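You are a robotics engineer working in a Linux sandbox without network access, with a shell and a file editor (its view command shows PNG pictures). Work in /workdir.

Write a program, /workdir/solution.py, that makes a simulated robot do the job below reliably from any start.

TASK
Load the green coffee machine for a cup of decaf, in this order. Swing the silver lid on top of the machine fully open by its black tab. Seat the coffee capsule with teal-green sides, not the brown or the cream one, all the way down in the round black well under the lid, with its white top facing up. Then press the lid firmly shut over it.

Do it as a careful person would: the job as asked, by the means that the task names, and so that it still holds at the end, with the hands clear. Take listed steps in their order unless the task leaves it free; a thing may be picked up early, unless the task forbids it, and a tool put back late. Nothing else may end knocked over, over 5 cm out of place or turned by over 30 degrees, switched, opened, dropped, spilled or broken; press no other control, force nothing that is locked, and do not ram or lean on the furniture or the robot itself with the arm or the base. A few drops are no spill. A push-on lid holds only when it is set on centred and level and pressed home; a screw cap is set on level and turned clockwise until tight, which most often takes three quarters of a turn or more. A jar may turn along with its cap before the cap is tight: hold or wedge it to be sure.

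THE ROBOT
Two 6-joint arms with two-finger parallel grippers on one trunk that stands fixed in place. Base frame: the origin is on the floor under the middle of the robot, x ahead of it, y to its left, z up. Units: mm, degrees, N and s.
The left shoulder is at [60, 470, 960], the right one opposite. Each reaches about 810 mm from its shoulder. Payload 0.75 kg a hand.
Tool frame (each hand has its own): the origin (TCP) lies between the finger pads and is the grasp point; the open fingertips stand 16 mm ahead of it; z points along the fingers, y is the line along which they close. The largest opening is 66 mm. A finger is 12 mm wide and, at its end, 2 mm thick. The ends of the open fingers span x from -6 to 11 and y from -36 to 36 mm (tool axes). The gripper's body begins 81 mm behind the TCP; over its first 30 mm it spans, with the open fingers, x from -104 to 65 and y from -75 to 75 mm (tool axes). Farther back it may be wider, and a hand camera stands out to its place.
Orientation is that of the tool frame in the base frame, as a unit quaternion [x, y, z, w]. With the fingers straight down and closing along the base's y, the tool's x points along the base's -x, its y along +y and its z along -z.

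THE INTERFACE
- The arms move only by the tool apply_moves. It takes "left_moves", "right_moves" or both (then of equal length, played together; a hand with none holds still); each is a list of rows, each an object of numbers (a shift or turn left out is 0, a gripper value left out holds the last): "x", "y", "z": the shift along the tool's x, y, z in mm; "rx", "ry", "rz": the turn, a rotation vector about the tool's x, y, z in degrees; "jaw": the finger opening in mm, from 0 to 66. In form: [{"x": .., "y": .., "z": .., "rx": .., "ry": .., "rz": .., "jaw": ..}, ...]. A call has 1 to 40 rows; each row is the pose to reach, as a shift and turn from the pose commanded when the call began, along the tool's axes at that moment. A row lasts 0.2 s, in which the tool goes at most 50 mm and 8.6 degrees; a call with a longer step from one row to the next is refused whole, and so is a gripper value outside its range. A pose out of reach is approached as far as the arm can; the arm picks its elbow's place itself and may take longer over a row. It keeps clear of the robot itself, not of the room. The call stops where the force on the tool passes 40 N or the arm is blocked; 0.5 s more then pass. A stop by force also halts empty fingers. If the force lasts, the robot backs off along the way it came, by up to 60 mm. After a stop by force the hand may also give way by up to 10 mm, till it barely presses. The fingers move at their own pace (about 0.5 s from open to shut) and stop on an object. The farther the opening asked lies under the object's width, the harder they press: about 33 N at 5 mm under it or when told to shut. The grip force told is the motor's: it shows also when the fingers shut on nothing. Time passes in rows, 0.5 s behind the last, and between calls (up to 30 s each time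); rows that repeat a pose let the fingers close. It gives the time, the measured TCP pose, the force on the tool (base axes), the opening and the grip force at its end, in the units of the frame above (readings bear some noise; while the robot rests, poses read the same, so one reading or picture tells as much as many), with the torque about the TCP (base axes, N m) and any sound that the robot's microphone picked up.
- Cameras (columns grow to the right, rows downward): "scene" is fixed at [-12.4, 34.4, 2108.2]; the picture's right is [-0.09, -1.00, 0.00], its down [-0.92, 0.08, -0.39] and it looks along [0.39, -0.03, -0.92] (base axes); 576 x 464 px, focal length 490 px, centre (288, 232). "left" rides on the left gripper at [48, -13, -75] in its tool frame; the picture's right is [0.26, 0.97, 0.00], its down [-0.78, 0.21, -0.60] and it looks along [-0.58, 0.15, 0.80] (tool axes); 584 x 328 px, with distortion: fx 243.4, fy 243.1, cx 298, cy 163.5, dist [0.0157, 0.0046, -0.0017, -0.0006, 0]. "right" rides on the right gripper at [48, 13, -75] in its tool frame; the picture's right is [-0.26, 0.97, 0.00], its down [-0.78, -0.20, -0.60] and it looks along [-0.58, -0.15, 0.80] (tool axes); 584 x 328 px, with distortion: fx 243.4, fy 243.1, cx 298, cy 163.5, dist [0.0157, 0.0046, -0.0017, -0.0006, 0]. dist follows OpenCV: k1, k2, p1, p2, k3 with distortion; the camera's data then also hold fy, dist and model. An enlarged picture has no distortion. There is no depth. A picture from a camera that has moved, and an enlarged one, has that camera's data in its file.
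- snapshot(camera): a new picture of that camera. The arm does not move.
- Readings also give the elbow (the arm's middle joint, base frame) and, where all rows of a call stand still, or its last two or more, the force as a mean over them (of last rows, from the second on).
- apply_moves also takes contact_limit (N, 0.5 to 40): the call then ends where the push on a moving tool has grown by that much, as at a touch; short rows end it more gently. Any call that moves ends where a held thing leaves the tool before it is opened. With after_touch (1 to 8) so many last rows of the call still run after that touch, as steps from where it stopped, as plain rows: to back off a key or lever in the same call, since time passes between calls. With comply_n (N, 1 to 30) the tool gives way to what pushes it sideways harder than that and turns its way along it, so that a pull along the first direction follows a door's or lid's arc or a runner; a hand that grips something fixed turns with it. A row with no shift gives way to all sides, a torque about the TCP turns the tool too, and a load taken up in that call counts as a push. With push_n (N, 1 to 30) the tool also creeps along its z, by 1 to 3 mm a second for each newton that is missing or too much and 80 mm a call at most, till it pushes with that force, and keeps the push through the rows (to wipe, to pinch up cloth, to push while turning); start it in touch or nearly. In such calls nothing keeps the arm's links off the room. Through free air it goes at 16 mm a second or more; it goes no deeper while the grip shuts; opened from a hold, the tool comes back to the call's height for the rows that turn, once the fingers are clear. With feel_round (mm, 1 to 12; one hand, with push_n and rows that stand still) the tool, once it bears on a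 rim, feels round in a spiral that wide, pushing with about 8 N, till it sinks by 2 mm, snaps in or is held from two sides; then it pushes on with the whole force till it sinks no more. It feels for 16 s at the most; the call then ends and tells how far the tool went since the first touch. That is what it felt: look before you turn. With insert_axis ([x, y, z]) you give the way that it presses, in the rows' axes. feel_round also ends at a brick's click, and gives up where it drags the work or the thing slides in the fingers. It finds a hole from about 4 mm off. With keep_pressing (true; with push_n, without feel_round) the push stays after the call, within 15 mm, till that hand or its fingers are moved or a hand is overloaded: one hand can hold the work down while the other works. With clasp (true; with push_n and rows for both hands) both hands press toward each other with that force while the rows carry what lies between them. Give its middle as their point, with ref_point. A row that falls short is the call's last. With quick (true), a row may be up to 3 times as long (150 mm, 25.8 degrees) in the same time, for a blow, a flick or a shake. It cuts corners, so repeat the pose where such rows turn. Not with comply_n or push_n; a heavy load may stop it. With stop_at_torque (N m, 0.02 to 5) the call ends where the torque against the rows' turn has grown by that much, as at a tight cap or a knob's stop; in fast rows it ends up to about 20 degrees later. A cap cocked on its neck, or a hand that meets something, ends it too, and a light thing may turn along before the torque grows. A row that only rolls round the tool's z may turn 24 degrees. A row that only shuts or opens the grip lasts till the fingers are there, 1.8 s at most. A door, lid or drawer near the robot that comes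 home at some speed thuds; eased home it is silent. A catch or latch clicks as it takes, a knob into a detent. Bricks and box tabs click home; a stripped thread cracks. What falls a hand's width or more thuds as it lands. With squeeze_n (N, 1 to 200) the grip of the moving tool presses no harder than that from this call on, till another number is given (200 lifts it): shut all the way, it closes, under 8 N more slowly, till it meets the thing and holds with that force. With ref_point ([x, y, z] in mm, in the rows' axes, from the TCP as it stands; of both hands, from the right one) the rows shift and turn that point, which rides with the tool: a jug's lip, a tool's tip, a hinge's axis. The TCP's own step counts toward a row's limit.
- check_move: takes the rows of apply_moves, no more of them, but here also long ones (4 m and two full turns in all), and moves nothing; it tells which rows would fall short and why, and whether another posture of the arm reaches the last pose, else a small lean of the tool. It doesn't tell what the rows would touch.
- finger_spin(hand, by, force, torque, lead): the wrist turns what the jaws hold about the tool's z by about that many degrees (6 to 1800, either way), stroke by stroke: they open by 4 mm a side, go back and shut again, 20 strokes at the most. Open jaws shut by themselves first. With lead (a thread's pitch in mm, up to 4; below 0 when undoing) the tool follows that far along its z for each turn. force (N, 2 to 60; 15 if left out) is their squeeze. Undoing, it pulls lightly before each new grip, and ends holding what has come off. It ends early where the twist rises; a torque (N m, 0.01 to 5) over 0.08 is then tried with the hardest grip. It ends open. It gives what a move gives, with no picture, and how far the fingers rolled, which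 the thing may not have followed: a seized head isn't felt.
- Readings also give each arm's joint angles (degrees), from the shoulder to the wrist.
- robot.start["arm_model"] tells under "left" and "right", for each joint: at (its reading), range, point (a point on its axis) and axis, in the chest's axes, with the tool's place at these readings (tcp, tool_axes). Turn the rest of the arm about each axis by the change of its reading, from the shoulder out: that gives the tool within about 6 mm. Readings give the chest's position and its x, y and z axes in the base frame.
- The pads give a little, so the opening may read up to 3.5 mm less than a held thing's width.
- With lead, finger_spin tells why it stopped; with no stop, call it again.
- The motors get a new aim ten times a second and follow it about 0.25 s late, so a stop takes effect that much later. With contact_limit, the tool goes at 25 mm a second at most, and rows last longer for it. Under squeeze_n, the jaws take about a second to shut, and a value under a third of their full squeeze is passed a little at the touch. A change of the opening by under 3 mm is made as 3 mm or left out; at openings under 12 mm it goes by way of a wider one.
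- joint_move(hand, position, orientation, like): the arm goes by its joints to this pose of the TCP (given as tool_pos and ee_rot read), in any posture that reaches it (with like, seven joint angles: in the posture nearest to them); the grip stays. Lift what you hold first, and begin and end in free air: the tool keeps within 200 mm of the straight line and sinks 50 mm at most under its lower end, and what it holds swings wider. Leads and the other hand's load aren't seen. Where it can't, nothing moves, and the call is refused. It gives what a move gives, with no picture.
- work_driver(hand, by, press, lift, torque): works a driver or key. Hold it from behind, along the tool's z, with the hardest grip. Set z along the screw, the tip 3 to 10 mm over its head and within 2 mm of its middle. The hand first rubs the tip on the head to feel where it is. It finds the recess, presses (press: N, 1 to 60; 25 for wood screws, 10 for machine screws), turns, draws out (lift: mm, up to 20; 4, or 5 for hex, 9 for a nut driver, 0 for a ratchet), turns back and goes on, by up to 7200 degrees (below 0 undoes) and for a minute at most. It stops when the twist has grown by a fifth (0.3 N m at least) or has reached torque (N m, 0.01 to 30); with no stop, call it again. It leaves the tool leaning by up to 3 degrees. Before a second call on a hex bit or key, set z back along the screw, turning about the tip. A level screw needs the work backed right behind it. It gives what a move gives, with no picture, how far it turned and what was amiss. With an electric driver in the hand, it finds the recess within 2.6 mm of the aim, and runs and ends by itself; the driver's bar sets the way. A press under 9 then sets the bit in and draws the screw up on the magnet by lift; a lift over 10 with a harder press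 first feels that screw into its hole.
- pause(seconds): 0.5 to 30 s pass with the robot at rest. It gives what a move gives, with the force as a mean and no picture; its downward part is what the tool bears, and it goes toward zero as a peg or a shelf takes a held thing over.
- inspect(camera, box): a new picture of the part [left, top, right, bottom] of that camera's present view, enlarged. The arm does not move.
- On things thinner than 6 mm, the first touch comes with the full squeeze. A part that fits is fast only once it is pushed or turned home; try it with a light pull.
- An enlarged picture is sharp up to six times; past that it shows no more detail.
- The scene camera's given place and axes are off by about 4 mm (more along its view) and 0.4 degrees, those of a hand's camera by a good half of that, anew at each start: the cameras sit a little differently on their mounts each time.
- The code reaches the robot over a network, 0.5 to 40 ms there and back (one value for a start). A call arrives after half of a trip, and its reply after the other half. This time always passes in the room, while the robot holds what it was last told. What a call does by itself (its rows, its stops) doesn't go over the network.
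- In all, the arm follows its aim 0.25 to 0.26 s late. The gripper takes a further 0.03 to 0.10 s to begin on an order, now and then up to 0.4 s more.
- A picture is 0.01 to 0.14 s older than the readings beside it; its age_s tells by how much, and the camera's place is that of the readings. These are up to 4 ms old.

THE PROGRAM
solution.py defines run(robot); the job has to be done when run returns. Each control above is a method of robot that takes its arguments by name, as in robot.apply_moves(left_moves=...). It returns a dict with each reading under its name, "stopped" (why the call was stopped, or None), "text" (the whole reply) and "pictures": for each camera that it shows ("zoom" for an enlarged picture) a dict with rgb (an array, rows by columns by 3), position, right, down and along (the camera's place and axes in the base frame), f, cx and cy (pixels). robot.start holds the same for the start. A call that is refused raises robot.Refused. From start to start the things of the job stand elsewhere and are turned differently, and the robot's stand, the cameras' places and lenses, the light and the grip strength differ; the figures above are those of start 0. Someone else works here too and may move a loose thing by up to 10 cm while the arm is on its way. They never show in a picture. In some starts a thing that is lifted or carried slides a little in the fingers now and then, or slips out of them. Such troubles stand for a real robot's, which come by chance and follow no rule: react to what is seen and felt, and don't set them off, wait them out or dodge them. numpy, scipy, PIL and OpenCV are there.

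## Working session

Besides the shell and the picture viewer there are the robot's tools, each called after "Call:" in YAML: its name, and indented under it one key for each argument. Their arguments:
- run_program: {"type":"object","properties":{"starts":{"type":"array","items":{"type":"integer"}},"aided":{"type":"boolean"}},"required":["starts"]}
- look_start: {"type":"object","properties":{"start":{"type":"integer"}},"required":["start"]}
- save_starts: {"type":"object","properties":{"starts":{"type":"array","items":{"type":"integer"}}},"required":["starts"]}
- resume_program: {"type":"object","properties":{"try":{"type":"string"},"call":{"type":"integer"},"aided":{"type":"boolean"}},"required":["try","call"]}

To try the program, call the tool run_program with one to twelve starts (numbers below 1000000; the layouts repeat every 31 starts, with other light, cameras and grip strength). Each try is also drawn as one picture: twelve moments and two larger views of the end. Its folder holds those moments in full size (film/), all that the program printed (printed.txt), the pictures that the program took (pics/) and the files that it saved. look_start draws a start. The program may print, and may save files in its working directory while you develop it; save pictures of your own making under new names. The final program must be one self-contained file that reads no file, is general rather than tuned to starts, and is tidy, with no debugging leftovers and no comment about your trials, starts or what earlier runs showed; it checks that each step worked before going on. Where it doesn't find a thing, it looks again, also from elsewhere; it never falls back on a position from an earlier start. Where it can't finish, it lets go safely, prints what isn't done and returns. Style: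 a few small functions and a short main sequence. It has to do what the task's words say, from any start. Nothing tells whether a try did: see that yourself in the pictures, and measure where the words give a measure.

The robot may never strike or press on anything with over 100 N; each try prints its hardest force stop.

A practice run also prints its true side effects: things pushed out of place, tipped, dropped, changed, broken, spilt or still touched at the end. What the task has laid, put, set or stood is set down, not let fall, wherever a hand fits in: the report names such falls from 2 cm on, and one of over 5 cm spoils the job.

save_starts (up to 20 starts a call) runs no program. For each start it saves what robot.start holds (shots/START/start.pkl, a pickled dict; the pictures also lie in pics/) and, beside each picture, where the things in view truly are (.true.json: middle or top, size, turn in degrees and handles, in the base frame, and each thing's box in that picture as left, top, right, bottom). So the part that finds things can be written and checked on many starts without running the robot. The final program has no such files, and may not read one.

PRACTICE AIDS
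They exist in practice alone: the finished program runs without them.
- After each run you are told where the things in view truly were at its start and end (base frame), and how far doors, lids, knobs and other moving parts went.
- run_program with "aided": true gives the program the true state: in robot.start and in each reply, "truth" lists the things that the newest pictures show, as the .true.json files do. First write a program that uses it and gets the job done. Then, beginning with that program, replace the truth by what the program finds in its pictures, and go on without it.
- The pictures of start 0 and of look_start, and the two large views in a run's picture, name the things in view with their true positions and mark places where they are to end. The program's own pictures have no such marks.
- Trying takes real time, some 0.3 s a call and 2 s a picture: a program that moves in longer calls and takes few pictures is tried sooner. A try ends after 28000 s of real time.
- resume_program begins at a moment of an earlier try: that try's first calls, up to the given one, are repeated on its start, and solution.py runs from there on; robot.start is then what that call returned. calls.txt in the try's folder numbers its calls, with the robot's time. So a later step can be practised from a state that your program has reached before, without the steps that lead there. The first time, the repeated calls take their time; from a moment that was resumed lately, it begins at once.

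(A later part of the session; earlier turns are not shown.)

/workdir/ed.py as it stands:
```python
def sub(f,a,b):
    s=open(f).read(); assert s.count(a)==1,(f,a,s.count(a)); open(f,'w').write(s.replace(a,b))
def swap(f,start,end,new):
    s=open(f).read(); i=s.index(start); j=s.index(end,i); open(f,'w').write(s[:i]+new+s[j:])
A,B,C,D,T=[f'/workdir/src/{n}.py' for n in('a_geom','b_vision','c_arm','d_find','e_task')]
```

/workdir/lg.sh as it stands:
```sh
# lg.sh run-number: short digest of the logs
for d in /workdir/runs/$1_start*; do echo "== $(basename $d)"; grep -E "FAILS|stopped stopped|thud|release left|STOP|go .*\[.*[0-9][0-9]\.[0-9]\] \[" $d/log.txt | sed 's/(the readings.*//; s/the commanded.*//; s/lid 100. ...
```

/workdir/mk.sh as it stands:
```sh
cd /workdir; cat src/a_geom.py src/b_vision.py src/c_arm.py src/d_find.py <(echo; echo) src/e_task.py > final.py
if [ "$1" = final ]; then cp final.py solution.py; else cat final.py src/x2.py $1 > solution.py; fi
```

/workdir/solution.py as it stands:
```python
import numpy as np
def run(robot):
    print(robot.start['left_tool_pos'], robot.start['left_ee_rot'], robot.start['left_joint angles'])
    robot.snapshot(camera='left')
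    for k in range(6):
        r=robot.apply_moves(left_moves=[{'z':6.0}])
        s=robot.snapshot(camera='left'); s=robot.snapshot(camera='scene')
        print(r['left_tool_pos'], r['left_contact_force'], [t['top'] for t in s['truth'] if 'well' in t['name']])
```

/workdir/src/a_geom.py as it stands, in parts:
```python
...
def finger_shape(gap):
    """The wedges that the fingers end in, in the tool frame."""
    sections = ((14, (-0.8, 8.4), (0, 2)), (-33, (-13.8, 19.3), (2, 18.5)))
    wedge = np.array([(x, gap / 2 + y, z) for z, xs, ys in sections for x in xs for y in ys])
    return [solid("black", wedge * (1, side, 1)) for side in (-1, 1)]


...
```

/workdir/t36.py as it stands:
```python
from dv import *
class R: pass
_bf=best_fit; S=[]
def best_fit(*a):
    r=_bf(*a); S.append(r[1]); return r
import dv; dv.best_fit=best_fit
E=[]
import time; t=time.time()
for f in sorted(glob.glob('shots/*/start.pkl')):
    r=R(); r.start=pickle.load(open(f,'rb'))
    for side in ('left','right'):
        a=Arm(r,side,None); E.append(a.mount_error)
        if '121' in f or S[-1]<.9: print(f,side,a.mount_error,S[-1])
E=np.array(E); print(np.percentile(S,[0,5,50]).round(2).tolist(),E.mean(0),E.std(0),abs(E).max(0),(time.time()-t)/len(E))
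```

```bash
cd /workdir && python3 - <<'E'
from ed import *
sub(A,"((14, (-0.8, 8.4), (0, 2)), (-33, (-13.8, 19.3), (2, 18.5)))","((15.5, (-0.8, 8.4), (0, 2)), (-31.5, (-13.8, 19.3), (2, 18.5)))")
E
python3 t36.py; bash mk.sh; cat lg3.sh
```

```text
shots/1212/start.pkl left [ 0.3 -4.8 -1.5] 0.9658119658119658
shots/1212/start.pkl right [ 1.5 -0.2  1.6] 1.0
shots/1219/start.pkl left [-1.6  3.6  2.7] 1.0
shots/1219/start.pkl right [-2.  -0.8  1. ] 1.0
[0.96, 0.99, 1.0] [ 0.1 -0.2  0.1] [1.9 1.5 2. ] [4.9 4.8 4.8] 0.02381317582848954
for d in /workdir/runs/$1_start*; do echo "== $(basename $d)"; grep -E "FAILS|release left|stopped st|thud" $d/log.txt | grep -v -E "pick FAILS|insert FAILS the capsule has" | sed 's/lid [0-9.]* W/W/; s/(the readings.*//; s/gap .* axis/ax/; s/est \[[^]]*\]//; s/hand.s camera does.*was//' | cut -c1-170; done
```

Call:
run_program:
  starts: [1212,1219,515,11]
  aided: true

```text
start 1212: the program ran to its end; ended at 190 s after 166 calls; force stops 0; side effects: none; picture: runs/031_start1212/film.png
truly, at the start (base frame, mm): coffee machine lid middle [440.0, 51.0, 1173.0], turned to -0.0 degrees (shut 0.0, open 100.0); decaf coffee capsule middle [340.0, -372.0, 948.0], turned 64.0 degrees; coffee machine capsule well top [440.0, 55.0, 1136.0], turned 0.0 degrees; coffee machine plug middle [340.0, 323.0, 1026.0], turned 0.0 degrees; coffee machine cord middle [356.0, 277.0, 951.0]; coffee machine small cup key middle [410.0, 170.0, 1138.0], slid to -0.0 (shut 0.0, open 2.0); coffee machine large cup key middle [470.0, 170.0, 1138.0], slid to -0.0 (shut 0.0, open 2.0); coffee machine middle [497.0, 105.0, 1052.0], turned 0.0 degrees; stirring spoon middle [480.0, -160.0, 940.0], turned -165.0 degrees; coffee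 machine tank middle [568.0, 170.0, 1034.0], turned 0.0 degrees; milk frother plug middle [680.0, 323.0, 1026.0], turned 0.0 degrees
truly, at the end (base frame, mm): coffee machine lid middle [440.0, 51.0, 1173.0], turned to -0.0 degrees (shut 0.0, open 100.0); decaf coffee capsule middle [441.0, 55.0, 1148.0], turned -179.0 degrees; coffee machine capsule well top [440.0, 55.0, 1136.0], turned 0.0 degrees; coffee machine plug middle [340.0, 323.0, 1026.0], turned 0.0 degrees; coffee machine small cup key middle [410.0, 170.0, 1138.0], slid to -0.0 (shut 0.0, open 2.0); coffee machine large cup key middle [470.0, 170.0, 1138.0], slid to -0.0 (shut 0.0, open 2.0); coffee machine cord middle [356.0, 277.0, 951.0]; coffee machine middle [498.0, 105.0, 1052.0], turned 0.0 degrees; coffee machine tank middle [568.0, 170.0, 1034.0], turned 0.0 degrees
truly, parts that move: coffee machine lid turns from 0 (shut) to 100 (open) degrees: -0 at the start, -0 to 100 on the way, -0 at the end; coffee machine small cup key slides from 0 (shut) to 2 (open) mm: -0 at the start, -0 to -0 on the way, -0 at the end; coffee machine large cup key slides from 0 (shut) to 2 (open) mm: -0 at the start, -0 to -0 on the way, -0 at the end
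load_capsule: the left hand's camera does not show the thing where it was
The machine is loaded and shut.

start 1219: the program ran to its end; ended at 171 s after 149 calls; force stops 0; side effects: none; picture: runs/031_start1219/film.png
truly, at the start (base frame, mm): coffee machine lid middle [440.0, 51.0, 1173.0], turned to -0.0 degrees (shut 0.0, open 100.0); decaf coffee capsule middle [441.0, -330.0, 948.0], turned 43.0 degrees; coffee machine capsule well top [440.0, 55.0, 1136.0], turned 0.0 degrees; coffee machine plug middle [340.0, 323.0, 1026.0], turned 0.0 degrees; coffee machine cord middle [356.0, 277.0, 951.0]; coffee machine small cup key middle [410.0, 170.0, 1138.0], slid to -0.0 (shut 0.0, open 2.0); coffee machine large cup key middle [470.0, 170.0, 1138.0], slid to -0.0 (shut 0.0, open 2.0); coffee machine middle [497.0, 105.0, 1052.0], turned 0.0 degrees; stirring spoon middle [480.0, -160.0, 940.0], turned -165.0 degrees; coffee machine tank middle [568.0, 170.0, 1034.0], turned 0.0 degrees; milk frother plug middle [680.0, 323.0, 1026.0], turned 0.0 degrees
truly, at the end (base frame, mm): coffee machine lid middle [440.0, 51.0, 1173.0], turned to -0.0 degrees (shut 0.0, open 100.0); decaf coffee capsule middle [439.0, 54.0, 1148.0], turned 133.0 degrees; coffee machine capsule well top [440.0, 55.0, 1136.0], turned 0.0 degrees; coffee machine plug middle [340.0, 323.0, 1026.0], turned 0.0 degrees; coffee machine small cup key middle [410.0, 170.0, 1138.0], slid to -0.0 (shut 0.0, open 2.0); coffee machine large cup key middle [470.0, 170.0, 1138.0], slid to -0.0 (shut 0.0, open 2.0); coffee machine cord middle [356.0, 277.0, 951.0]; coffee machine middle [497.0, 105.0, 1052.0], turned 0.0 degrees; coffee machine tank middle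 [568.0, 170.0, 1034.0], turned 0.0 degrees
truly, parts that move: coffee machine lid turns from 0 (shut) to 100 (open) degrees: -0 at the start, -0 to 100 on the way, -0 at the end; coffee machine small cup key slides from 0 (shut) to 2 (open) mm: -0 at the start, -0 to -0 on the way, -0 at the end; coffee machine large cup key slides from 0 (shut) to 2 (open) mm: -0 at the start, -0 to -0 on the way, -0 at the end; milk frother start key slides from 0 (shut) to 2 (open) mm: -0 at the start, -0 to -0 on the way, -0 at the end
The machine is loaded and shut.

start 515: the program ran to its end; ended at 172 s after 151 calls; force stops 0; side effects: none; picture: runs/031_start515/film.png
truly, at the start (base frame, mm): coffee machine lid middle [490.0, 101.0, 1173.0], turned to -0.0 degrees (shut 0.0, open 100.0); decaf coffee capsule middle [373.0, -291.0, 948.0], turned -156.0 degrees; coffee machine capsule well top [490.0, 105.0, 1136.0], turned 0.0 degrees; coffee machine plug middle [390.0, 373.0, 1026.0], turned 0.0 degrees; coffee machine cord middle [406.0, 327.0, 951.0]; coffee machine small cup key middle [460.0, 220.0, 1138.0], slid to -0.0 (shut 0.0, open 2.0); coffee machine large cup key middle [520.0, 220.0, 1138.0], slid to -0.0 (shut 0.0, open 2.0); coffee machine middle [547.0, 155.0, 1052.0], turned 0.0 degrees; coffee machine tank middle [618.0, 220.0, 1034.0], turned 0.0 degrees
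truly, at the end (base frame, mm): coffee machine lid middle [489.0, 102.0, 1173.0], turned to -0.0 degrees (shut 0.0, open 100.0); decaf coffee capsule middle [493.0, 106.0, 1148.0], turned -101.0 degrees; coffee machine capsule well top [489.0, 106.0, 1136.0], turned 0.0 degrees; coffee machine plug middle [390.0, 373.0, 1026.0], turned 0.0 degrees; coffee machine small cup key middle [460.0, 221.0, 1138.0], slid to -0.0 (shut 0.0, open 2.0); coffee machine large cup key middle [520.0, 220.0, 1138.0], slid to -0.0 (shut 0.0, open 2.0); coffee machine cord middle [406.0, 327.0, 951.0]; coffee machine middle [547.0, 155.0, 1052.0], turned 0.0 degrees; coffee machine tank middle [618.0, 220.0, 1034.0], turned 0.0 degrees
truly, parts that move: coffee machine lid turns from 0 (shut) to 100 (open) degrees: -0 at the start, -0 to 100 on the way, -0 at the end; coffee machine small cup key slides from 0 (shut) to 2 (open) mm: -0 at the start, -0 to -0 on the way, -0 at the end; coffee machine large cup key slides from 0 (shut) to 2 (open) mm: -0 at the start, -0 to -0 on the way, -0 at the end; milk frother start key slides from 0 (shut) to 2 (open) mm: -0 at the start, -0 to -0 on the way, -0 at the end
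The machine is loaded and shut.

start 11: the program ran to its end; ended at 171 s after 151 calls; force stops 0; side effects: none; picture: runs/031_start11/film.png
truly, at the start (base frame, mm): coffee machine lid middle [440.0, 101.0, 1173.0], turned to -0.0 degrees (shut 0.0, open 100.0); decaf coffee capsule middle [332.0, -320.0, 948.0], turned -161.0 degrees; coffee machine capsule well top [440.0, 105.0, 1136.0], turned 0.0 degrees; coffee machine plug middle [340.0, 373.0, 1026.0], turned 0.0 degrees; coffee machine cord middle [356.0, 327.0, 951.0]; coffee machine small cup key middle [410.0, 220.0, 1138.0], slid to -0.0 (shut 0.0, open 2.0); coffee machine large cup key middle [470.0, 220.0, 1138.0], slid to -0.0 (shut 0.0, open 2.0); coffee machine middle [497.0, 155.0, 1052.0], turned 0.0 degrees; coffee machine tank middle [568.0, 220.0, 1034.0], turned 0.0 degrees; milk frother plug middle [680.0, 373.0, 1026.0], turned 0.0 degrees
truly, at the end (base frame, mm): coffee machine lid middle [439.0, 102.0, 1173.0], turned to -0.0 degrees (shut 0.0, open 100.0); coffee machine capsule well top [439.0, 106.0, 1136.0], turned 0.0 degrees; coffee machine plug middle [340.0, 373.0, 1026.0], turned 0.0 degrees; coffee machine small cup key middle [410.0, 221.0, 1138.0], slid to -0.0 (shut 0.0, open 2.0); coffee machine large cup key middle [470.0, 221.0, 1138.0], slid to -0.0 (shut 0.0, open 2.0); coffee machine cord middle [356.0, 327.0, 951.0]; coffee machine middle [497.0, 156.0, 1052.0], turned 0.0 degrees; coffee machine tank middle [568.0, 221.0, 1034.0], turned 0.0 degrees
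truly, parts that move: coffee machine lid turns from 0 (shut) to 100 (open) degrees: -0 at the start, -0 to 100 on the way, -0 at the end; coffee machine small cup key slides from 0 (shut) to 2 (open) mm: -0 at the start, -0 to -0 on the way, -0 at the end; coffee machine large cup key slides from 0 (shut) to 2 (open) mm: -0 at the start, -0 to -0 on the way, -0 at the end; milk frother start key slides from 0 (shut) to 2 (open) mm: -0 at the start, -0 to -0 on the way, -0 at the end
The machine is loaded and shut.
```

```bash
cd /workdir && for s in 1212 1219 515 11; do echo == $s; grep -E "FAILS|check_hold|pick |release left" runs/031_start$s/log.txt | sed 's/lid [0-9.-]* W.*//' | cut -c1-190; done; grep -B6 -A8 FAILS runs/031_start1212/log.txt | cut -c1-170
```

```text
== 1212
[52] pick right gap 32.2 in hand [ 3.4  0.3 12.4] axis [-0.54, 0.01, -0.84] est [ 341.7 -374.4  982. ]
[57] check_hold 1.0 gap 32.2 in hand [ 4.1 -1.1 10.5] axis [-0.52, 0.01, -0.85] est [ 337.1 -121.4  981.3] | cap [336, -123, 981] t1 
[78] sight FAILS the left hand's camera does not show the thing where it was 0.26 cap [298, -185, 948] t0 
[78] pick FAILS the left hand's camera does not show the thing where it was 0.26 cap [298, -185, 948] t0 
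[104] pick left gap 33.3 in hand [ 9.1  2.2 13.2] axis [-0.81, -0.01, -0.59] est [ 303.8 -182.5  978.3]
[106] check_hold 1.0 gap 33.3 in hand [10.1  0.9 10.4] axis [-0.75, -0.02, -0.66] est [ 310.2    9.7 1170.7] | cap [314, 11, 1170] t2 
[113] check_hold 1.0 gap 33.3 in hand [10.   0.2  9.6] axis [-0.74, -0.03, -0.67] est [ 430.3   54.7 1196.6] | cap [433, 53, 1195] t12 
[118] release left gap 33.3 in hand [10.   0.2  9.6] axis [-0.74, -0.03, -0.67] est [ 435.9   57.3 1164.7] | cap [439, 55, 1163] t11 
== 1219
[56] pick right gap 32.6 in hand [ 7.8  1.3 11.6] axis [-0.55, 0.0, -0.83] est [ 434.7 -329.9  979.4]
[61] check_hold 1.0 gap 31.7 in hand [ 8.3 -0.5  8.5] axis [-0.51, 0.02, -0.86] est [ 332.3 -118.8  979.3] | cap [335, -121, 978] t2 
[88] pick left gap 33.6 in hand [10.4 -1.2 11.1] axis [-0.81, -0.01, -0.58] est [ 328.6 -114.9  977.4]
[90] check_hold 1.0 gap 33.6 in hand [10.1  0.9  9.6] axis [-0.77, -0.02, -0.63] est [ 311.9   17.1 1159.5] | cap [314, 15, 1160] t0 
[97] check_hold 1.0 gap 33.6 in hand [10.1  0.4  9.4] axis [-0.77, -0.03, -0.63] est [ 428.7   56.1 1193.6] | cap [432, 53, 1193] t11 
[102] release left gap 33.6 in hand [10.1  0.4  9.4] axis [-0.77, -0.03, -0.63] est [ 434.7   57.8 1164.1] | cap [438, 54, 1164] t11 
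== 515
[52] pick right gap 32.6 in hand [ 9.3 -1.1 12. ] axis [-0.55, -0.0, -0.83] est [ 361.6 -298.7  985.9]
[57] check_hold 1.0 gap 32.6 in hand [8.9 0.1 8.9] axis [-0.51, 0.01, -0.86] est [374.2 -68.8 993.1] | cap [383, -66, 981] t0 
[88] pick left gap 34.3 in hand [11.2 -1.4 15.3] axis [-0.81, -0.0, -0.58] est [379.1 -66.  988. ]
[90] check_hold 1.0 gap 34.3 in hand [11.7  0.4 12.2] axis [-0.77, -0.02, -0.64] est [ 353.5   59.5 1163.2] | cap [361, 58, 1152] t2 
[97] check_hold 1.0 gap 34.3 in hand [11.4 -0.4 11.4] axis [-0.76, -0.03, -0.65] est [ 474.8  104.4 1208.9] | cap [485, 105, 1198] t6 
[103] release left gap 34.3 in hand [11.4 -0.4 11.4] axis [-0.76, -0.03, -0.65] est [ 480.6  106.2 1172.9] | cap [490, 106, 1161] t6 
== 11
[53] pick right gap 32.8 in hand [ 2.4 -0.  12.4] axis [-0.53, 0.01, -0.85] est [ 332.8 -321.1  981.5]
[58] check_hold 1.0 gap 32.8 in hand [ 2.5 -0.9 10.9] axis [-0.51, 0.02, -0.86] est [335.6 -72.5 979.3] | cap [338, -70, 979] t0 
[88] pick left gap 33.9 in hand [ 7.6 -0.3 15.8] axis [-0.8, -0.0, -0.6] est [338.5 -71.7 979.9]
[90] check_hold 0.98 gap 33.9 in hand [ 7.4  1.  13.5] axis [-0.74, -0.03, -0.67] est [ 300.4   45.3 1147.9] | cap [303, 50, 1149] t1 
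[97] check_hold 1.0 gap 33.9 in hand [ 8.8  0.5 12.6] axis [-0.77, -0.02, -0.64] est [ 432.1  101.4 1192. ] | cap [436, 104, 1192] t0 
[102] release left gap 33.9 in hand [ 8.8  0.5 12.6] axis [-0.77, -0.02, -0.64] est [ 437.2  104.1 1165.9] | cap [440, 108, 1166] t1 
[67] lid_angle 100.0 | cap [335, -117, 948] t0 lid 100.0 W [440, 55, 1136]
[68] lid_angle 100.0 | cap [335, -117, 948] t0 lid 100.0 W [440, 55, 1136]
[68] survey 0.81 [ 439.6   57.4 1136.5] yaw 0.2 lid 100.0 | cap [335, -117, 948] t0 lid 100.0 W [440, 55, 1136]
[68] is_seated False 0.57 | cap [335, -117, 948] t0 lid 100.0 W [440, 55, 1136]
[72] find_capsule 0.46 [ 337.1 -116.4  936.6] axis [-0.01, 0.0, 1.0] | cap [335, -117, 948] t0 lid 100.0 W [440, 55, 1136]
[76] sight left 1.0 shift [-7.4 -2.7  6.7] twist [ 2.4 -3.   0. ] | cap [335, -117, 948] t0 lid 100.0 W [440, 55, 1136]
[78] sight FAILS the left hand's camera does not show the thing where it was 0.26 cap [298, -185, 948] t0 lid 100.0 W [440, 55, 1136]
[78] pick FAILS the left hand's camera does not show the thing where it was 0.26 cap [298, -185, 948] t0 lid 100.0 W [440, 55, 1136]
[85] lid_angle 100.0 | cap [298, -185, 948] t0 lid 100.0 W [440, 55, 1136]
[86] lid_angle 100.0 | cap [298, -185, 948] t0 lid 100.0 W [440, 55, 1136]
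[86] survey 0.81 [ 439.6   57.4 1136.5] yaw 0.2 lid 100.0 | cap [298, -185, 948] t0 lid 100.0 W [440, 55, 1136]
[86] is_seated False 0.57 | cap [298, -185, 948] t0 lid 100.0 W [440, 55, 1136]
[90] find_capsule 0.45 [ 301.  -184.9  936.6] axis [-0.01, 0.0, 1.0] | cap [298, -185, 948] t0 lid 100.0 W [440, 55, 1136]
[94] sight left 1.0 shift [-10.3   2.   -1.5] twist [ 3.  -2.8  0. ] | cap [298, -185, 948] t0 lid 100.0 W [440, 55, 1136]
[96] sight left 1.0 shift [-9.6  0.6 -4.4] twist [ 3.2 -3.6  0.1] | cap [298, -185, 948] t0 lid 100.0 W [440, 55, 1136]
[98] sight left 1.0 shift [-8.6  1.  -4.6] twist [ 3.2 -3.6  0.1] | cap [298, -185, 948] t0 lid 100.0 W [440, 55, 1136]
```

```bash
cd /workdir && bash mk.sh final && cp solution.py v/final_c.py && python3 -m pyflakes solution.py; awk 'length>120' solution.py | wc -l; wc -l solution.py; diff v/final_b.py solution.py
```

```text
0
1001 solution.py
81c81
< LID_OPEN = 100.0
---
> LID_CATCH, LID_OPEN = 6.0, 100.0
126a127,133
> def finger_shape(gap):
>     """The wedges that the fingers end in, in the tool frame."""
>     sections = ((15.5, (-0.8, 8.4), (0, 2)), (-31.5, (-13.8, 19.3), (2, 18.5)))
>     wedge = np.array([(x, gap / 2 + y, z) for z, xs, ys in sections for x in xs for y in ys])
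>     return [solid("black", wedge * (1, side, 1)) for side in (-1, 1)]
> 
> 
330c337,345
<         self.camera, self.mount = camera, ((camera.eye - self.read[0]) @ self.read[1], self.read[1].T @ camera.axes)
---
>         self.camera, self.mount = camera, within_frame(self.read, (camera.eye, camera.axes))
>         self.mount_error = self.find_mount_error(camera)
> 
>     def find_mount_error(self, view):
>         """How far the hand camera sits from its given place, by where it shows the fingertips."""
>         for side in (-1, 1):
>             view.hide(placed(self.read, finger_points(self.gap, side)[4:]))
>         seen, share = best_fit(view, finger_shape(self.gap), [self.read], 30, (3, 3, 3, 0.3, 0.3, 0.3))
>         return within_frame(seen, self.read)[0] if share > 0.7 else np.zeros(3)
455c470,471
<         view.eye, view.axes = p + self.twist @ (view.eye - self.read[0]), self.twist @ view.axes
---
>         view.eye = p + self.twist @ (view.eye - self.read[0]) + R @ self.mount_error
>         view.axes = self.twist @ view.axes
745c761,762
<         self.lid = lid_angle(view, self.machine)
---
>         angle = lid_angle(view, self.machine)
>         self.lid = angle if angle > LID_CATCH else 0.0
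python3.13: No module named pyflakes
```

Call:
run_program:
  starts: [2015,2016,2017,2018,2019,2020,2021,2022,2023,2024,2025,2026]

```text
start 2015: the program ran to its end; ended at 182 s after 149 calls; force stops 0; side effects: none; picture: runs/032_start2015/film.png
truly, at the start (base frame, mm): coffee machine lid middle [440.0, 101.0, 1173.0], turned to -0.0 degrees (shut 0.0, open 100.0); decaf coffee capsule middle [354.0, -266.0, 948.0], turned 43.0 degrees; coffee machine capsule well top [440.0, 105.0, 1136.0], turned 0.0 degrees; coffee machine plug middle [340.0, 373.0, 1026.0], turned 0.0 degrees; coffee machine cord middle [356.0, 327.0, 951.0]; coffee machine small cup key middle [410.0, 220.0, 1138.0], slid to -0.0 (shut 0.0, open 2.0); coffee machine large cup key middle [470.0, 220.0, 1138.0], slid to -0.0 (shut 0.0, open 2.0); coffee machine middle [497.0, 155.0, 1052.0], turned 0.0 degrees; coffee machine tank middle [568.0, 220.0, 1034.0], turned 0.0 degrees; milk frother plug middle [680.0, 373.0, 1026.0], turned 0.0 degrees
truly, at the end (base frame, mm): coffee machine lid middle [439.0, 101.0, 1173.0], turned to -0.0 degrees (shut 0.0, open 100.0); decaf coffee capsule middle [441.0, 105.0, 1148.0], turned 101.0 degrees; coffee machine capsule well top [439.0, 105.0, 1136.0], turned 0.0 degrees; coffee machine plug middle [340.0, 373.0, 1026.0], turned 0.0 degrees; coffee machine small cup key middle [410.0, 220.0, 1138.0], slid to -0.0 (shut 0.0, open 2.0); coffee machine large cup key middle [470.0, 220.0, 1138.0], slid to -0.0 (shut 0.0, open 2.0); coffee machine cord middle [356.0, 327.0, 951.0]; coffee machine middle [497.0, 155.0, 1052.0], turned 0.0 degrees; coffee machine tank middle [568.0, 220.0, 1034.0], turned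 0.0 degrees
truly, parts that move: coffee machine lid turns from 0 (shut) to 100 (open) degrees: -0 at the start, -0 to 100 on the way, -0 at the end; coffee machine small cup key slides from 0 (shut) to 2 (open) mm: -0 at the start, -0 to -0 on the way, -0 at the end; coffee machine large cup key slides from 0 (shut) to 2 (open) mm: -0 at the start, -0 to -0 on the way, -0 at the end; milk frother start key slides from 0 (shut) to 2 (open) mm: -0 at the start, -0 to -0 on the way, -0 at the end
The machine is loaded and shut.

start 2016: the program ran to its end; ended at 183 s after 159 calls; force stops 0; side effects: none; picture: runs/032_start2016/film.png
truly, at the start (base frame, mm): coffee machine lid middle [490.0, 101.0, 1173.0], turned to -0.0 degrees (shut 0.0, open 100.0); decaf coffee capsule middle [336.0, -245.0, 948.0], turned 151.0 degrees; coffee machine capsule well top [490.0, 105.0, 1136.0], turned 0.0 degrees; coffee machine plug middle [390.0, 373.0, 1026.0], turned 0.0 degrees; coffee machine cord middle [406.0, 327.0, 951.0]; coffee machine small cup key middle [460.0, 220.0, 1138.0], slid to -0.0 (shut 0.0, open 2.0); coffee machine large cup key middle [520.0, 220.0, 1138.0], slid to -0.0 (shut 0.0, open 2.0); coffee machine middle [547.0, 155.0, 1052.0], turned 0.0 degrees; coffee machine tank middle [618.0, 220.0, 1034.0], turned 0.0 degrees
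truly, at the end (base frame, mm): coffee machine lid middle [490.0, 101.0, 1173.0], turned to -0.0 degrees (shut 0.0, open 100.0); decaf coffee capsule middle [491.0, 105.0, 1148.0], turned -143.0 degrees; coffee machine capsule well top [490.0, 105.0, 1136.0], turned 0.0 degrees; coffee machine plug middle [390.0, 373.0, 1026.0], turned 0.0 degrees; coffee machine small cup key middle [460.0, 220.0, 1138.0], slid to -0.0 (shut 0.0, open 2.0); coffee machine large cup key middle [520.0, 220.0, 1138.0], slid to -0.0 (shut 0.0, open 2.0); coffee machine cord middle [406.0, 327.0, 951.0]; coffee machine middle [547.0, 155.0, 1052.0], turned 0.0 degrees; coffee machine tank middle [618.0, 220.0, 1034.0], turned 0.0 degrees
truly, parts that move: coffee machine lid turns from 0 (shut) to 100 (open) degrees: -0 at the start, -0 to 100 on the way, -0 at the end; coffee machine small cup key slides from 0 (shut) to 2 (open) mm: -0 at the start, -0 to -0 on the way, -0 at the end; coffee machine large cup key slides from 0 (shut) to 2 (open) mm: -0 at the start, -0 to -0 on the way, -0 at the end
load_capsule: the right hand's camera does not show the thing where it was
The machine is loaded and shut.

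start 2017: the program ran to its end; ended at 166 s after 141 calls; force stops 0; side effects: none; picture: runs/032_start2017/film.png
truly, at the start (base frame, mm): coffee machine lid middle [490.0, 101.0, 1173.0], turned to -0.0 degrees (shut 0.0, open 100.0); decaf coffee capsule middle [367.0, -278.0, 948.0], turned -142.0 degrees; coffee machine capsule well top [490.0, 105.0, 1136.0], turned 0.0 degrees; coffee machine plug middle [390.0, 373.0, 1026.0], turned 0.0 degrees; coffee machine cord middle [406.0, 327.0, 951.0]; coffee machine small cup key middle [460.0, 220.0, 1138.0], slid to -0.0 (shut 0.0, open 2.0); coffee machine large cup key middle [520.0, 220.0, 1138.0], slid to -0.0 (shut 0.0, open 2.0); coffee machine middle [547.0, 155.0, 1052.0], turned 0.0 degrees; coffee machine tank middle [618.0, 220.0, 1034.0], turned 0.0 degrees
truly, at the end (base frame, mm): coffee machine lid middle [490.0, 101.0, 1173.0], turned to -0.0 degrees (shut 0.0, open 100.0); decaf coffee capsule middle [490.0, 106.0, 1148.0], turned -77.0 degrees; coffee machine capsule well top [490.0, 105.0, 1136.0], turned 0.0 degrees; coffee machine plug middle [390.0, 373.0, 1026.0], turned 0.0 degrees; coffee machine small cup key middle [460.0, 220.0, 1138.0], slid to -0.0 (shut 0.0, open 2.0); coffee machine large cup key middle [520.0, 220.0, 1138.0], slid to -0.0 (shut 0.0, open 2.0); coffee machine cord middle [406.0, 326.0, 951.0]; coffee machine middle [548.0, 155.0, 1052.0], turned 0.0 degrees; coffee machine tank middle [618.0, 220.0, 1034.0], turned 0.0 degrees
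truly, parts that move: coffee machine lid turns from 0 (shut) to 100 (open) degrees: -0 at the start, -0 to 100 on the way, -0 at the end; coffee machine small cup key slides from 0 (shut) to 2 (open) mm: -0 at the start, -0 to -0 on the way, -0 at the end; coffee machine large cup key slides from 0 (shut) to 2 (open) mm: -0 at the start, -0 to -0 on the way, -0 at the end
The machine is loaded and shut.

start 2018: the program ran to its end; ended at 173 s after 140 calls; force stops 0; side effects: none; picture: runs/032_start2018/film.png
truly, at the start (base frame, mm): coffee machine lid middle [440.0, 51.0, 1173.0], turned to -0.0 degrees (shut 0.0, open 100.0); decaf coffee capsule middle [340.0, -372.0, 948.0], turned 64.0 degrees; coffee machine capsule well top [440.0, 55.0, 1136.0], turned 0.0 degrees; coffee machine plug middle [340.0, 323.0, 1026.0], turned 0.0 degrees; coffee machine cord middle [356.0, 277.0, 951.0]; coffee machine small cup key middle [410.0, 170.0, 1138.0], slid to -0.0 (shut 0.0, open 2.0); coffee machine large cup key middle [470.0, 170.0, 1138.0], slid to -0.0 (shut 0.0, open 2.0); coffee machine middle [497.0, 105.0, 1052.0], turned 0.0 degrees; stirring spoon middle [480.0, -160.0, 940.0], turned -165.0 degrees; coffee machine tank middle [568.0, 170.0, 1034.0], turned 0.0 degrees; milk frother plug middle [680.0, 323.0, 1026.0], turned 0.0 degrees
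truly, at the end (base frame, mm): coffee machine lid middle [440.0, 51.0, 1173.0], turned to -0.0 degrees (shut 0.0, open 100.0); decaf coffee capsule middle [440.0, 56.0, 1148.0], turned 145.0 degrees; coffee machine capsule well top [440.0, 55.0, 1136.0], turned 0.0 degrees; coffee machine plug middle [340.0, 323.0, 1026.0], turned 0.0 degrees; coffee machine small cup key middle [410.0, 170.0, 1138.0], slid to -0.0 (shut 0.0, open 2.0); coffee machine large cup key middle [470.0, 170.0, 1138.0], slid to -0.0 (shut 0.0, open 2.0); coffee machine cord middle [356.0, 277.0, 951.0]; coffee machine middle [497.0, 105.0, 1052.0], turned 0.0 degrees; coffee machine tank middle [568.0, 170.0, 1034.0], turned 0.0 degrees
truly, parts that move: coffee machine lid turns from 0 (shut) to 100 (open) degrees: -0 at the start, -0 to 99.7 on the way, -0 at the end; coffee machine small cup key slides from 0 (shut) to 2 (open) mm: -0 at the start, -0 to -0 on the way, -0 at the end; coffee machine large cup key slides from 0 (shut) to 2 (open) mm: -0 at the start, -0 to -0 on the way, -0 at the end; milk frother start key slides from 0 (shut) to 2 (open) mm: -0 at the start, -0 to -0 on the way, -0 at the end
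The machine is loaded and shut.

start 2019: the program ran to its end; ended at 169 s after 144 calls; force stops 0; side effects: none; picture: runs/032_start2019/film.png
truly, at the start (base frame, mm): coffee machine lid middle [440.0, 51.0, 1173.0], turned to -0.0 degrees (shut 0.0, open 100.0); decaf coffee capsule middle [299.0, -308.0, 948.0], turned 1.0 degrees; coffee machine capsule well top [440.0, 55.0, 1136.0], turned 0.0 degrees; coffee machine plug middle [340.0, 323.0, 1026.0], turned 0.0 degrees; coffee machine cord middle [356.0, 277.0, 951.0]; coffee machine small cup key middle [410.0, 170.0, 1138.0], slid to -0.0 (shut 0.0, open 2.0); coffee machine large cup key middle [470.0, 170.0, 1138.0], slid to -0.0 (shut 0.0, open 2.0); coffee machine middle [497.0, 105.0, 1052.0], turned 0.0 degrees; stirring spoon middle [480.0, -160.0, 940.0], turned -165.0 degrees; coffee machine tank middle [568.0, 170.0, 1034.0], turned 0.0 degrees; milk frother plug middle [680.0, 323.0, 1026.0], turned 0.0 degrees
truly, at the end (base frame, mm): coffee machine lid middle [440.0, 51.0, 1173.0], turned to -0.0 degrees (shut 0.0, open 100.0); decaf coffee capsule middle [439.0, 55.0, 1148.0], turned 62.0 degrees; coffee machine capsule well top [440.0, 55.0, 1136.0], turned 0.0 degrees; coffee machine plug middle [340.0, 323.0, 1026.0], turned 0.0 degrees; coffee machine small cup key middle [410.0, 170.0, 1138.0], slid to -0.0 (shut 0.0, open 2.0); coffee machine large cup key middle [470.0, 170.0, 1138.0], slid to -0.0 (shut 0.0, open 2.0); coffee machine cord middle [356.0, 277.0, 951.0]; coffee machine middle [497.0, 105.0, 1052.0], turned 0.0 degrees; coffee machine tank middle [568.0, 170.0, 1034.0], turned 0.0 degrees
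truly, parts that move: coffee machine lid turns from 0 (shut) to 100 (open) degrees: -0 at the start, -0 to 100 on the way, -0 at the end; coffee machine small cup key slides from 0 (shut) to 2 (open) mm: -0 at the start, -0 to -0 on the way, -0 at the end; coffee machine large cup key slides from 0 (shut) to 2 (open) mm: -0 at the start, -0 to -0 on the way, -0 at the end
The machine is loaded and shut.

start 2020: the program ran to its end; ended at 173 s after 146 calls; force stops 0; side effects: none; picture: runs/032_start2020/film.png
truly, at the start (base frame, mm): coffee machine lid middle [440.0, 51.0, 1173.0], turned to -0.0 degrees (shut 0.0, open 100.0); decaf coffee capsule middle [302.0, -275.0, 948.0], turned 95.0 degrees; coffee machine capsule well top [440.0, 55.0, 1136.0], turned 0.0 degrees; coffee machine plug middle [340.0, 323.0, 1026.0], turned 0.0 degrees; coffee machine cord middle [356.0, 277.0, 951.0]; coffee machine small cup key middle [410.0, 170.0, 1138.0], slid to -0.0 (shut 0.0, open 2.0); coffee machine large cup key middle [470.0, 170.0, 1138.0], slid to -0.0 (shut 0.0, open 2.0); coffee machine middle [497.0, 105.0, 1052.0], turned 0.0 degrees; stirring spoon middle [480.0, -160.0, 940.0], turned -165.0 degrees; coffee machine tank middle [568.0, 170.0, 1034.0], turned 0.0 degrees; milk frother plug middle [680.0, 323.0, 1026.0], turned 0.0 degrees
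truly, at the end (base frame, mm): coffee machine lid middle [439.0, 52.0, 1173.0], turned to -0.0 degrees (shut 0.0, open 100.0); decaf coffee capsule middle [444.0, 58.0, 1148.0], turned 179.0 degrees; coffee machine capsule well top [439.0, 55.0, 1136.0], turned 0.0 degrees; coffee machine plug middle [340.0, 323.0, 1026.0], turned 0.0 degrees; coffee machine small cup key middle [410.0, 171.0, 1138.0], slid to -0.0 (shut 0.0, open 2.0); coffee machine large cup key middle [470.0, 170.0, 1138.0], slid to -0.0 (shut 0.0, open 2.0); coffee machine cord middle [356.0, 277.0, 951.0]; coffee machine middle [497.0, 105.0, 1052.0], turned 0.0 degrees; coffee machine tank middle [568.0, 170.0, 1034.0], turned 0.0 degrees
truly, parts that move: coffee machine lid turns from 0 (shut) to 100 (open) degrees: -0 at the start, -0 to 100 on the way, -0 at the end; coffee machine small cup key slides from 0 (shut) to 2 (open) mm: -0 at the start, -0 to -0 on the way, -0 at the end; coffee machine large cup key slides from 0 (shut) to 2 (open) mm: -0 at the start, -0 to -0 on the way, -0 at the end
The machine is loaded and shut.

start 2021: the program ran to its end; ended at 169 s after 143 calls; force stops 0; side effects: none; picture: runs/032_start2021/film.png
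truly, at the start (base frame, mm): coffee machine lid middle [440.0, 51.0, 1173.0], turned to -0.0 degrees (shut 0.0, open 100.0); decaf coffee capsule middle [391.0, -305.0, 948.0], turned 141.0 degrees; coffee machine capsule well top [440.0, 55.0, 1136.0], turned 0.0 degrees; coffee machine plug middle [340.0, 323.0, 1026.0], turned 0.0 degrees; coffee machine cord middle [356.0, 277.0, 951.0]; coffee machine small cup key middle [410.0, 170.0, 1138.0], slid to -0.0 (shut 0.0, open 2.0); coffee machine large cup key middle [470.0, 170.0, 1138.0], slid to -0.0 (shut 0.0, open 2.0); coffee machine middle [497.0, 105.0, 1052.0], turned 0.0 degrees; stirring spoon middle [480.0, -160.0, 940.0], turned -165.0 degrees; coffee machine tank middle [568.0, 170.0, 1034.0], turned 0.0 degrees; milk frother plug middle [680.0, 323.0, 1026.0], turned 0.0 degrees
truly, at the end (base frame, mm): coffee machine lid middle [440.0, 51.0, 1173.0], turned to -0.0 degrees (shut 0.0, open 100.0); decaf coffee capsule middle [442.0, 54.0, 1148.0], turned -153.0 degrees; coffee machine capsule well top [440.0, 55.0, 1136.0], turned 0.0 degrees; coffee machine plug middle [340.0, 323.0, 1026.0], turned 0.0 degrees; coffee machine small cup key middle [410.0, 170.0, 1138.0], slid to -0.0 (shut 0.0, open 2.0); coffee machine large cup key middle [470.0, 170.0, 1138.0], slid to -0.0 (shut 0.0, open 2.0); coffee machine cord middle [356.0, 277.0, 951.0]; coffee machine middle [497.0, 105.0, 1052.0], turned 0.0 degrees; coffee machine tank middle [568.0, 170.0, 1034.0], turned 0.0 degrees
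truly, parts that move: coffee machine lid turns from 0 (shut) to 100 (open) degrees: -0 at the start, -0 to 100 on the way, -0 at the end; coffee machine small cup key slides from 0 (shut) to 2 (open) mm: -0 at the start, -0 to -0 on the way, -0 at the end; coffee machine large cup key slides from 0 (shut) to 2 (open) mm: -0 at the start, -0 to -0 on the way, -0 at the end
The machine is loaded and shut.

start 2022: the program ran to its end; ended at 171 s after 141 calls; force stops 0; side effects: none; picture: runs/032_start2022/film.png
truly, at the start (base frame, mm): coffee machine lid middle [440.0, 51.0, 1173.0], turned to -0.0 degrees (shut 0.0, open 100.0); decaf coffee capsule middle [334.0, -370.0, 948.0], turned 71.0 degrees; coffee machine capsule well top [440.0, 55.0, 1136.0], turned 0.0 degrees; coffee machine plug middle [340.0, 323.0, 1026.0], turned 0.0 degrees; coffee machine cord middle [356.0, 277.0, 951.0]; coffee machine small cup key middle [410.0, 170.0, 1138.0], slid to -0.0 (shut 0.0, open 2.0); coffee machine large cup key middle [470.0, 170.0, 1138.0], slid to -0.0 (shut 0.0, open 2.0); coffee machine middle [497.0, 105.0, 1052.0], turned 0.0 degrees; stirring spoon middle [480.0, -160.0, 940.0], turned -165.0 degrees; coffee machine tank middle [568.0, 170.0, 1034.0], turned 0.0 degrees; milk frother plug middle [680.0, 323.0, 1026.0], turned 0.0 degrees; wrapped shortbread middle [570.0, -180.0, 943.0], turned -150.0 degrees
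truly, at the end (base frame, mm): coffee machine lid middle [439.0, 52.0, 1173.0], turned to -0.0 degrees (shut 0.0, open 100.0); decaf coffee capsule middle [443.0, 59.0, 1148.0], turned -172.0 degrees; coffee machine capsule well top [439.0, 56.0, 1136.0], turned 0.0 degrees; coffee machine plug middle [340.0, 323.0, 1026.0], turned 0.0 degrees; coffee machine small cup key middle [410.0, 171.0, 1138.0], slid to -0.0 (shut 0.0, open 2.0); coffee machine large cup key middle [470.0, 171.0, 1138.0], slid to -0.0 (shut 0.0, open 2.0); coffee machine cord middle [356.0, 277.0, 951.0]; coffee machine middle [497.0, 105.0, 1052.0], turned 0.0 degrees; coffee machine tank middle [568.0, 170.0, 1034.0], turned 0.0 degrees
truly, parts that move: coffee machine lid turns from 0 (shut) to 100 (open) degrees: -0 at the start, -0 to 100 on the way, -0 at the end; coffee machine small cup key slides from 0 (shut) to 2 (open) mm: -0 at the start, -0 to -0 on the way, -0 at the end; coffee machine large cup key slides from 0 (shut) to 2 (open) mm: -0 at the start, -0 to -0 on the way, -0 at the end; milk frother start key slides from 0 (shut) to 2 (open) mm: -0 at the start, -0 to -0 on the way, -0 at the end
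The machine is loaded and shut.

start 2023: the program ran to its end; ended at 176 s after 140 calls; force stops 0; side effects: none; picture: runs/032_start2023/film.png
truly, at the start (base frame, mm): coffee machine lid middle [490.0, 51.0, 1173.0], turned to -0.0 degrees (shut 0.0, open 100.0); decaf coffee capsule middle [380.0, -367.0, 948.0], turned -143.0 degrees; coffee machine capsule well top [490.0, 55.0, 1136.0], turned 0.0 degrees; coffee machine plug middle [390.0, 323.0, 1026.0], turned 0.0 degrees; coffee machine cord middle [406.0, 277.0, 951.0]; coffee machine small cup key middle [460.0, 170.0, 1138.0], slid to -0.0 (shut 0.0, open 2.0); coffee machine large cup key middle [520.0, 170.0, 1138.0], slid to -0.0 (shut 0.0, open 2.0); coffee machine middle [547.0, 105.0, 1052.0], turned 0.0 degrees; stirring spoon middle [530.0, -160.0, 940.0], turned -165.0 degrees
truly, at the end (base frame, mm): coffee machine lid middle [489.0, 52.0, 1173.0], turned to -0.0 degrees (shut 0.0, open 100.0); decaf coffee capsule middle [494.0, 57.0, 1148.0], turned -68.0 degrees; coffee machine capsule well top [489.0, 56.0, 1136.0], turned 0.0 degrees; coffee machine plug middle [390.0, 323.0, 1026.0], turned 0.0 degrees; coffee machine small cup key middle [460.0, 171.0, 1138.0], slid to -0.0 (shut 0.0, open 2.0); coffee machine cord middle [406.0, 277.0, 951.0]; coffee machine large cup key middle [520.0, 171.0, 1138.0], slid to -0.0 (shut 0.0, open 2.0); coffee machine middle [547.0, 106.0, 1052.0], turned 0.0 degrees
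truly, parts that move: coffee machine lid turns from 0 (shut) to 100 (open) degrees: -0 at the start, -0 to 100 on the way, -0 at the end; coffee machine small cup key slides from 0 (shut) to 2 (open) mm: -0 at the start, -0 to -0 on the way, -0 at the end; coffee machine large cup key slides from 0 (shut) to 2 (open) mm: -0 at the start, -0 to -0 on the way, -0 at the end
The machine is loaded and shut.

start 2024: the program ran to its end; ended at 169 s after 142 calls; force stops 0; side effects: none; picture: runs/032_start2024/film.png
truly, at the start (base frame, mm): coffee machine lid middle [440.0, 51.0, 1173.0], turned to -0.0 degrees (shut 0.0, open 100.0); decaf coffee capsule middle [447.0, -319.0, 948.0], turned -145.0 degrees; coffee machine capsule well top [440.0, 55.0, 1136.0], turned 0.0 degrees; coffee machine plug middle [340.0, 323.0, 1026.0], turned 0.0 degrees; coffee machine cord middle [356.0, 277.0, 951.0]; coffee machine small cup key middle [410.0, 170.0, 1138.0], slid to -0.0 (shut 0.0, open 2.0); coffee machine large cup key middle [470.0, 170.0, 1138.0], slid to -0.0 (shut 0.0, open 2.0); coffee machine middle [497.0, 105.0, 1052.0], turned 0.0 degrees; stirring spoon middle [480.0, -160.0, 940.0], turned -165.0 degrees; coffee machine tank middle [568.0, 170.0, 1034.0], turned 0.0 degrees; milk frother plug middle [680.0, 323.0, 1026.0], turned 0.0 degrees
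truly, at the end (base frame, mm): coffee machine lid middle [440.0, 51.0, 1173.0], turned to -0.0 degrees (shut 0.0, open 100.0); decaf coffee capsule middle [441.0, 56.0, 1148.0], turned -78.0 degrees; coffee machine capsule well top [440.0, 55.0, 1136.0], turned 0.0 degrees; coffee machine plug middle [340.0, 323.0, 1026.0], turned 0.0 degrees; coffee machine small cup key middle [410.0, 170.0, 1138.0], slid to -0.0 (shut 0.0, open 2.0); coffee machine large cup key middle [470.0, 170.0, 1138.0], slid to -0.0 (shut 0.0, open 2.0); coffee machine cord middle [356.0, 277.0, 951.0]; coffee machine middle [497.0, 105.0, 1052.0], turned 0.0 degrees; coffee machine tank middle [568.0, 170.0, 1034.0], turned 0.0 degrees
truly, parts that move: coffee machine lid turns from 0 (shut) to 100 (open) degrees: -0 at the start, -0 to 100 on the way, -0 at the end; coffee machine small cup key slides from 0 (shut) to 2 (open) mm: -0 at the start, -0 to -0 on the way, -0 at the end; coffee machine large cup key slides from 0 (shut) to 2 (open) mm: -0 at the start, -0 to -0 on the way, -0 at the end; milk frother start key slides from 0 (shut) to 2 (open) mm: -0 at the start, -0 to -0 on the way, -0 at the end
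The machine is loaded and shut.

start 2025: the program ran to its end; ended at 175 s after 149 calls; force stops 0; side effects: none; picture: runs/032_start2025/film.png
truly, at the start (base frame, mm): coffee machine lid middle [440.0, 51.0, 1173.0], turned to -0.0 degrees (shut 0.0, open 100.0); decaf coffee capsule middle [441.0, -330.0, 948.0], turned 43.0 degrees; coffee machine capsule well top [440.0, 55.0, 1136.0], turned 0.0 degrees; coffee machine plug middle [340.0, 323.0, 1026.0], turned 0.0 degrees; coffee machine cord middle [356.0, 277.0, 951.0]; coffee machine small cup key middle [410.0, 170.0, 1138.0], slid to -0.0 (shut 0.0, open 2.0); coffee machine large cup key middle [470.0, 170.0, 1138.0], slid to -0.0 (shut 0.0, open 2.0); coffee machine middle [497.0, 105.0, 1052.0], turned 0.0 degrees; stirring spoon middle [480.0, -160.0, 940.0], turned -165.0 degrees; coffee machine tank middle [568.0, 170.0, 1034.0], turned 0.0 degrees; milk frother plug middle [680.0, 323.0, 1026.0], turned 0.0 degrees
truly, at the end (base frame, mm): coffee machine lid middle [440.0, 51.0, 1173.0], turned to -0.0 degrees (shut 0.0, open 100.0); decaf coffee capsule middle [441.0, 54.0, 1148.0], turned 132.0 degrees; coffee machine capsule well top [440.0, 55.0, 1136.0], turned 0.0 degrees; coffee machine plug middle [340.0, 323.0, 1026.0], turned 0.0 degrees; coffee machine small cup key middle [410.0, 170.0, 1138.0], slid to -0.0 (shut 0.0, open 2.0); coffee machine large cup key middle [470.0, 170.0, 1138.0], slid to -0.0 (shut 0.0, open 2.0); coffee machine cord middle [356.0, 277.0, 951.0]; coffee machine middle [498.0, 105.0, 1052.0], turned 0.0 degrees; coffee machine tank middle [568.0, 170.0, 1034.0], turned 0.0 degrees
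truly, parts that move: coffee machine lid turns from 0 (shut) to 100 (open) degrees: -0 at the start, -0 to 100 on the way, -0 at the end; coffee machine small cup key slides from 0 (shut) to 2 (open) mm: -0 at the start, -0 to -0 on the way, -0 at the end; coffee machine large cup key slides from 0 (shut) to 2 (open) mm: -0 at the start, -0 to -0 on the way, -0 at the end; milk frother start key slides from 0 (shut) to 2 (open) mm: -0 at the start, -0 to -0 on the way, -0 at the end
The machine is loaded and shut.

start 2026: the program ran to its end; ended at 172 s after 143 calls; force stops 0; side effects: none; picture: runs/032_start2026/film.png
truly, at the start (base frame, mm): coffee machine lid middle [440.0, 101.0, 1173.0], turned to -0.0 degrees (shut 0.0, open 100.0); decaf coffee capsule middle [332.0, -320.0, 948.0], turned -161.0 degrees; coffee machine capsule well top [440.0, 105.0, 1136.0], turned 0.0 degrees; coffee machine plug middle [340.0, 373.0, 1026.0], turned 0.0 degrees; coffee machine cord middle [356.0, 327.0, 951.0]; coffee machine small cup key middle [410.0, 220.0, 1138.0], slid to -0.0 (shut 0.0, open 2.0); coffee machine large cup key middle [470.0, 220.0, 1138.0], slid to -0.0 (shut 0.0, open 2.0); coffee machine middle [497.0, 155.0, 1052.0], turned 0.0 degrees; coffee machine tank middle [568.0, 220.0, 1034.0], turned 0.0 degrees; milk frother plug middle [680.0, 373.0, 1026.0], turned 0.0 degrees
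truly, at the end (base frame, mm): coffee machine lid middle [440.0, 102.0, 1173.0], turned to -0.0 degrees (shut 0.0, open 100.0); coffee machine capsule well top [440.0, 105.0, 1136.0], turned 0.0 degrees; coffee machine plug middle [340.0, 373.0, 1026.0], turned 0.0 degrees; coffee machine small cup key middle [410.0, 220.0, 1138.0], slid to -0.0 (shut 0.0, open 2.0); coffee machine large cup key middle [470.0, 220.0, 1138.0], slid to -0.0 (shut 0.0, open 2.0); coffee machine cord middle [356.0, 327.0, 951.0]; coffee machine middle [498.0, 155.0, 1052.0], turned 0.0 degrees; coffee machine tank middle [568.0, 220.0, 1034.0], turned 0.0 degrees
truly, parts that move: coffee machine lid turns from 0 (shut) to 100 (open) degrees: -0 at the start, -0 to 100 on the way, -0 at the end; coffee machine small cup key slides from 0 (shut) to 2 (open) mm: -0 at the start, -0 to -0 on the way, -0 at the end; coffee machine large cup key slides from 0 (shut) to 2 (open) mm: -0 at the start, -0 to -0 on the way, -0 at the end; milk frother start key slides from 0 (shut) to 2 (open) mm: -0 at the start, -0 to -0 on the way, -0 at the end
The machine is loaded and shut.
```

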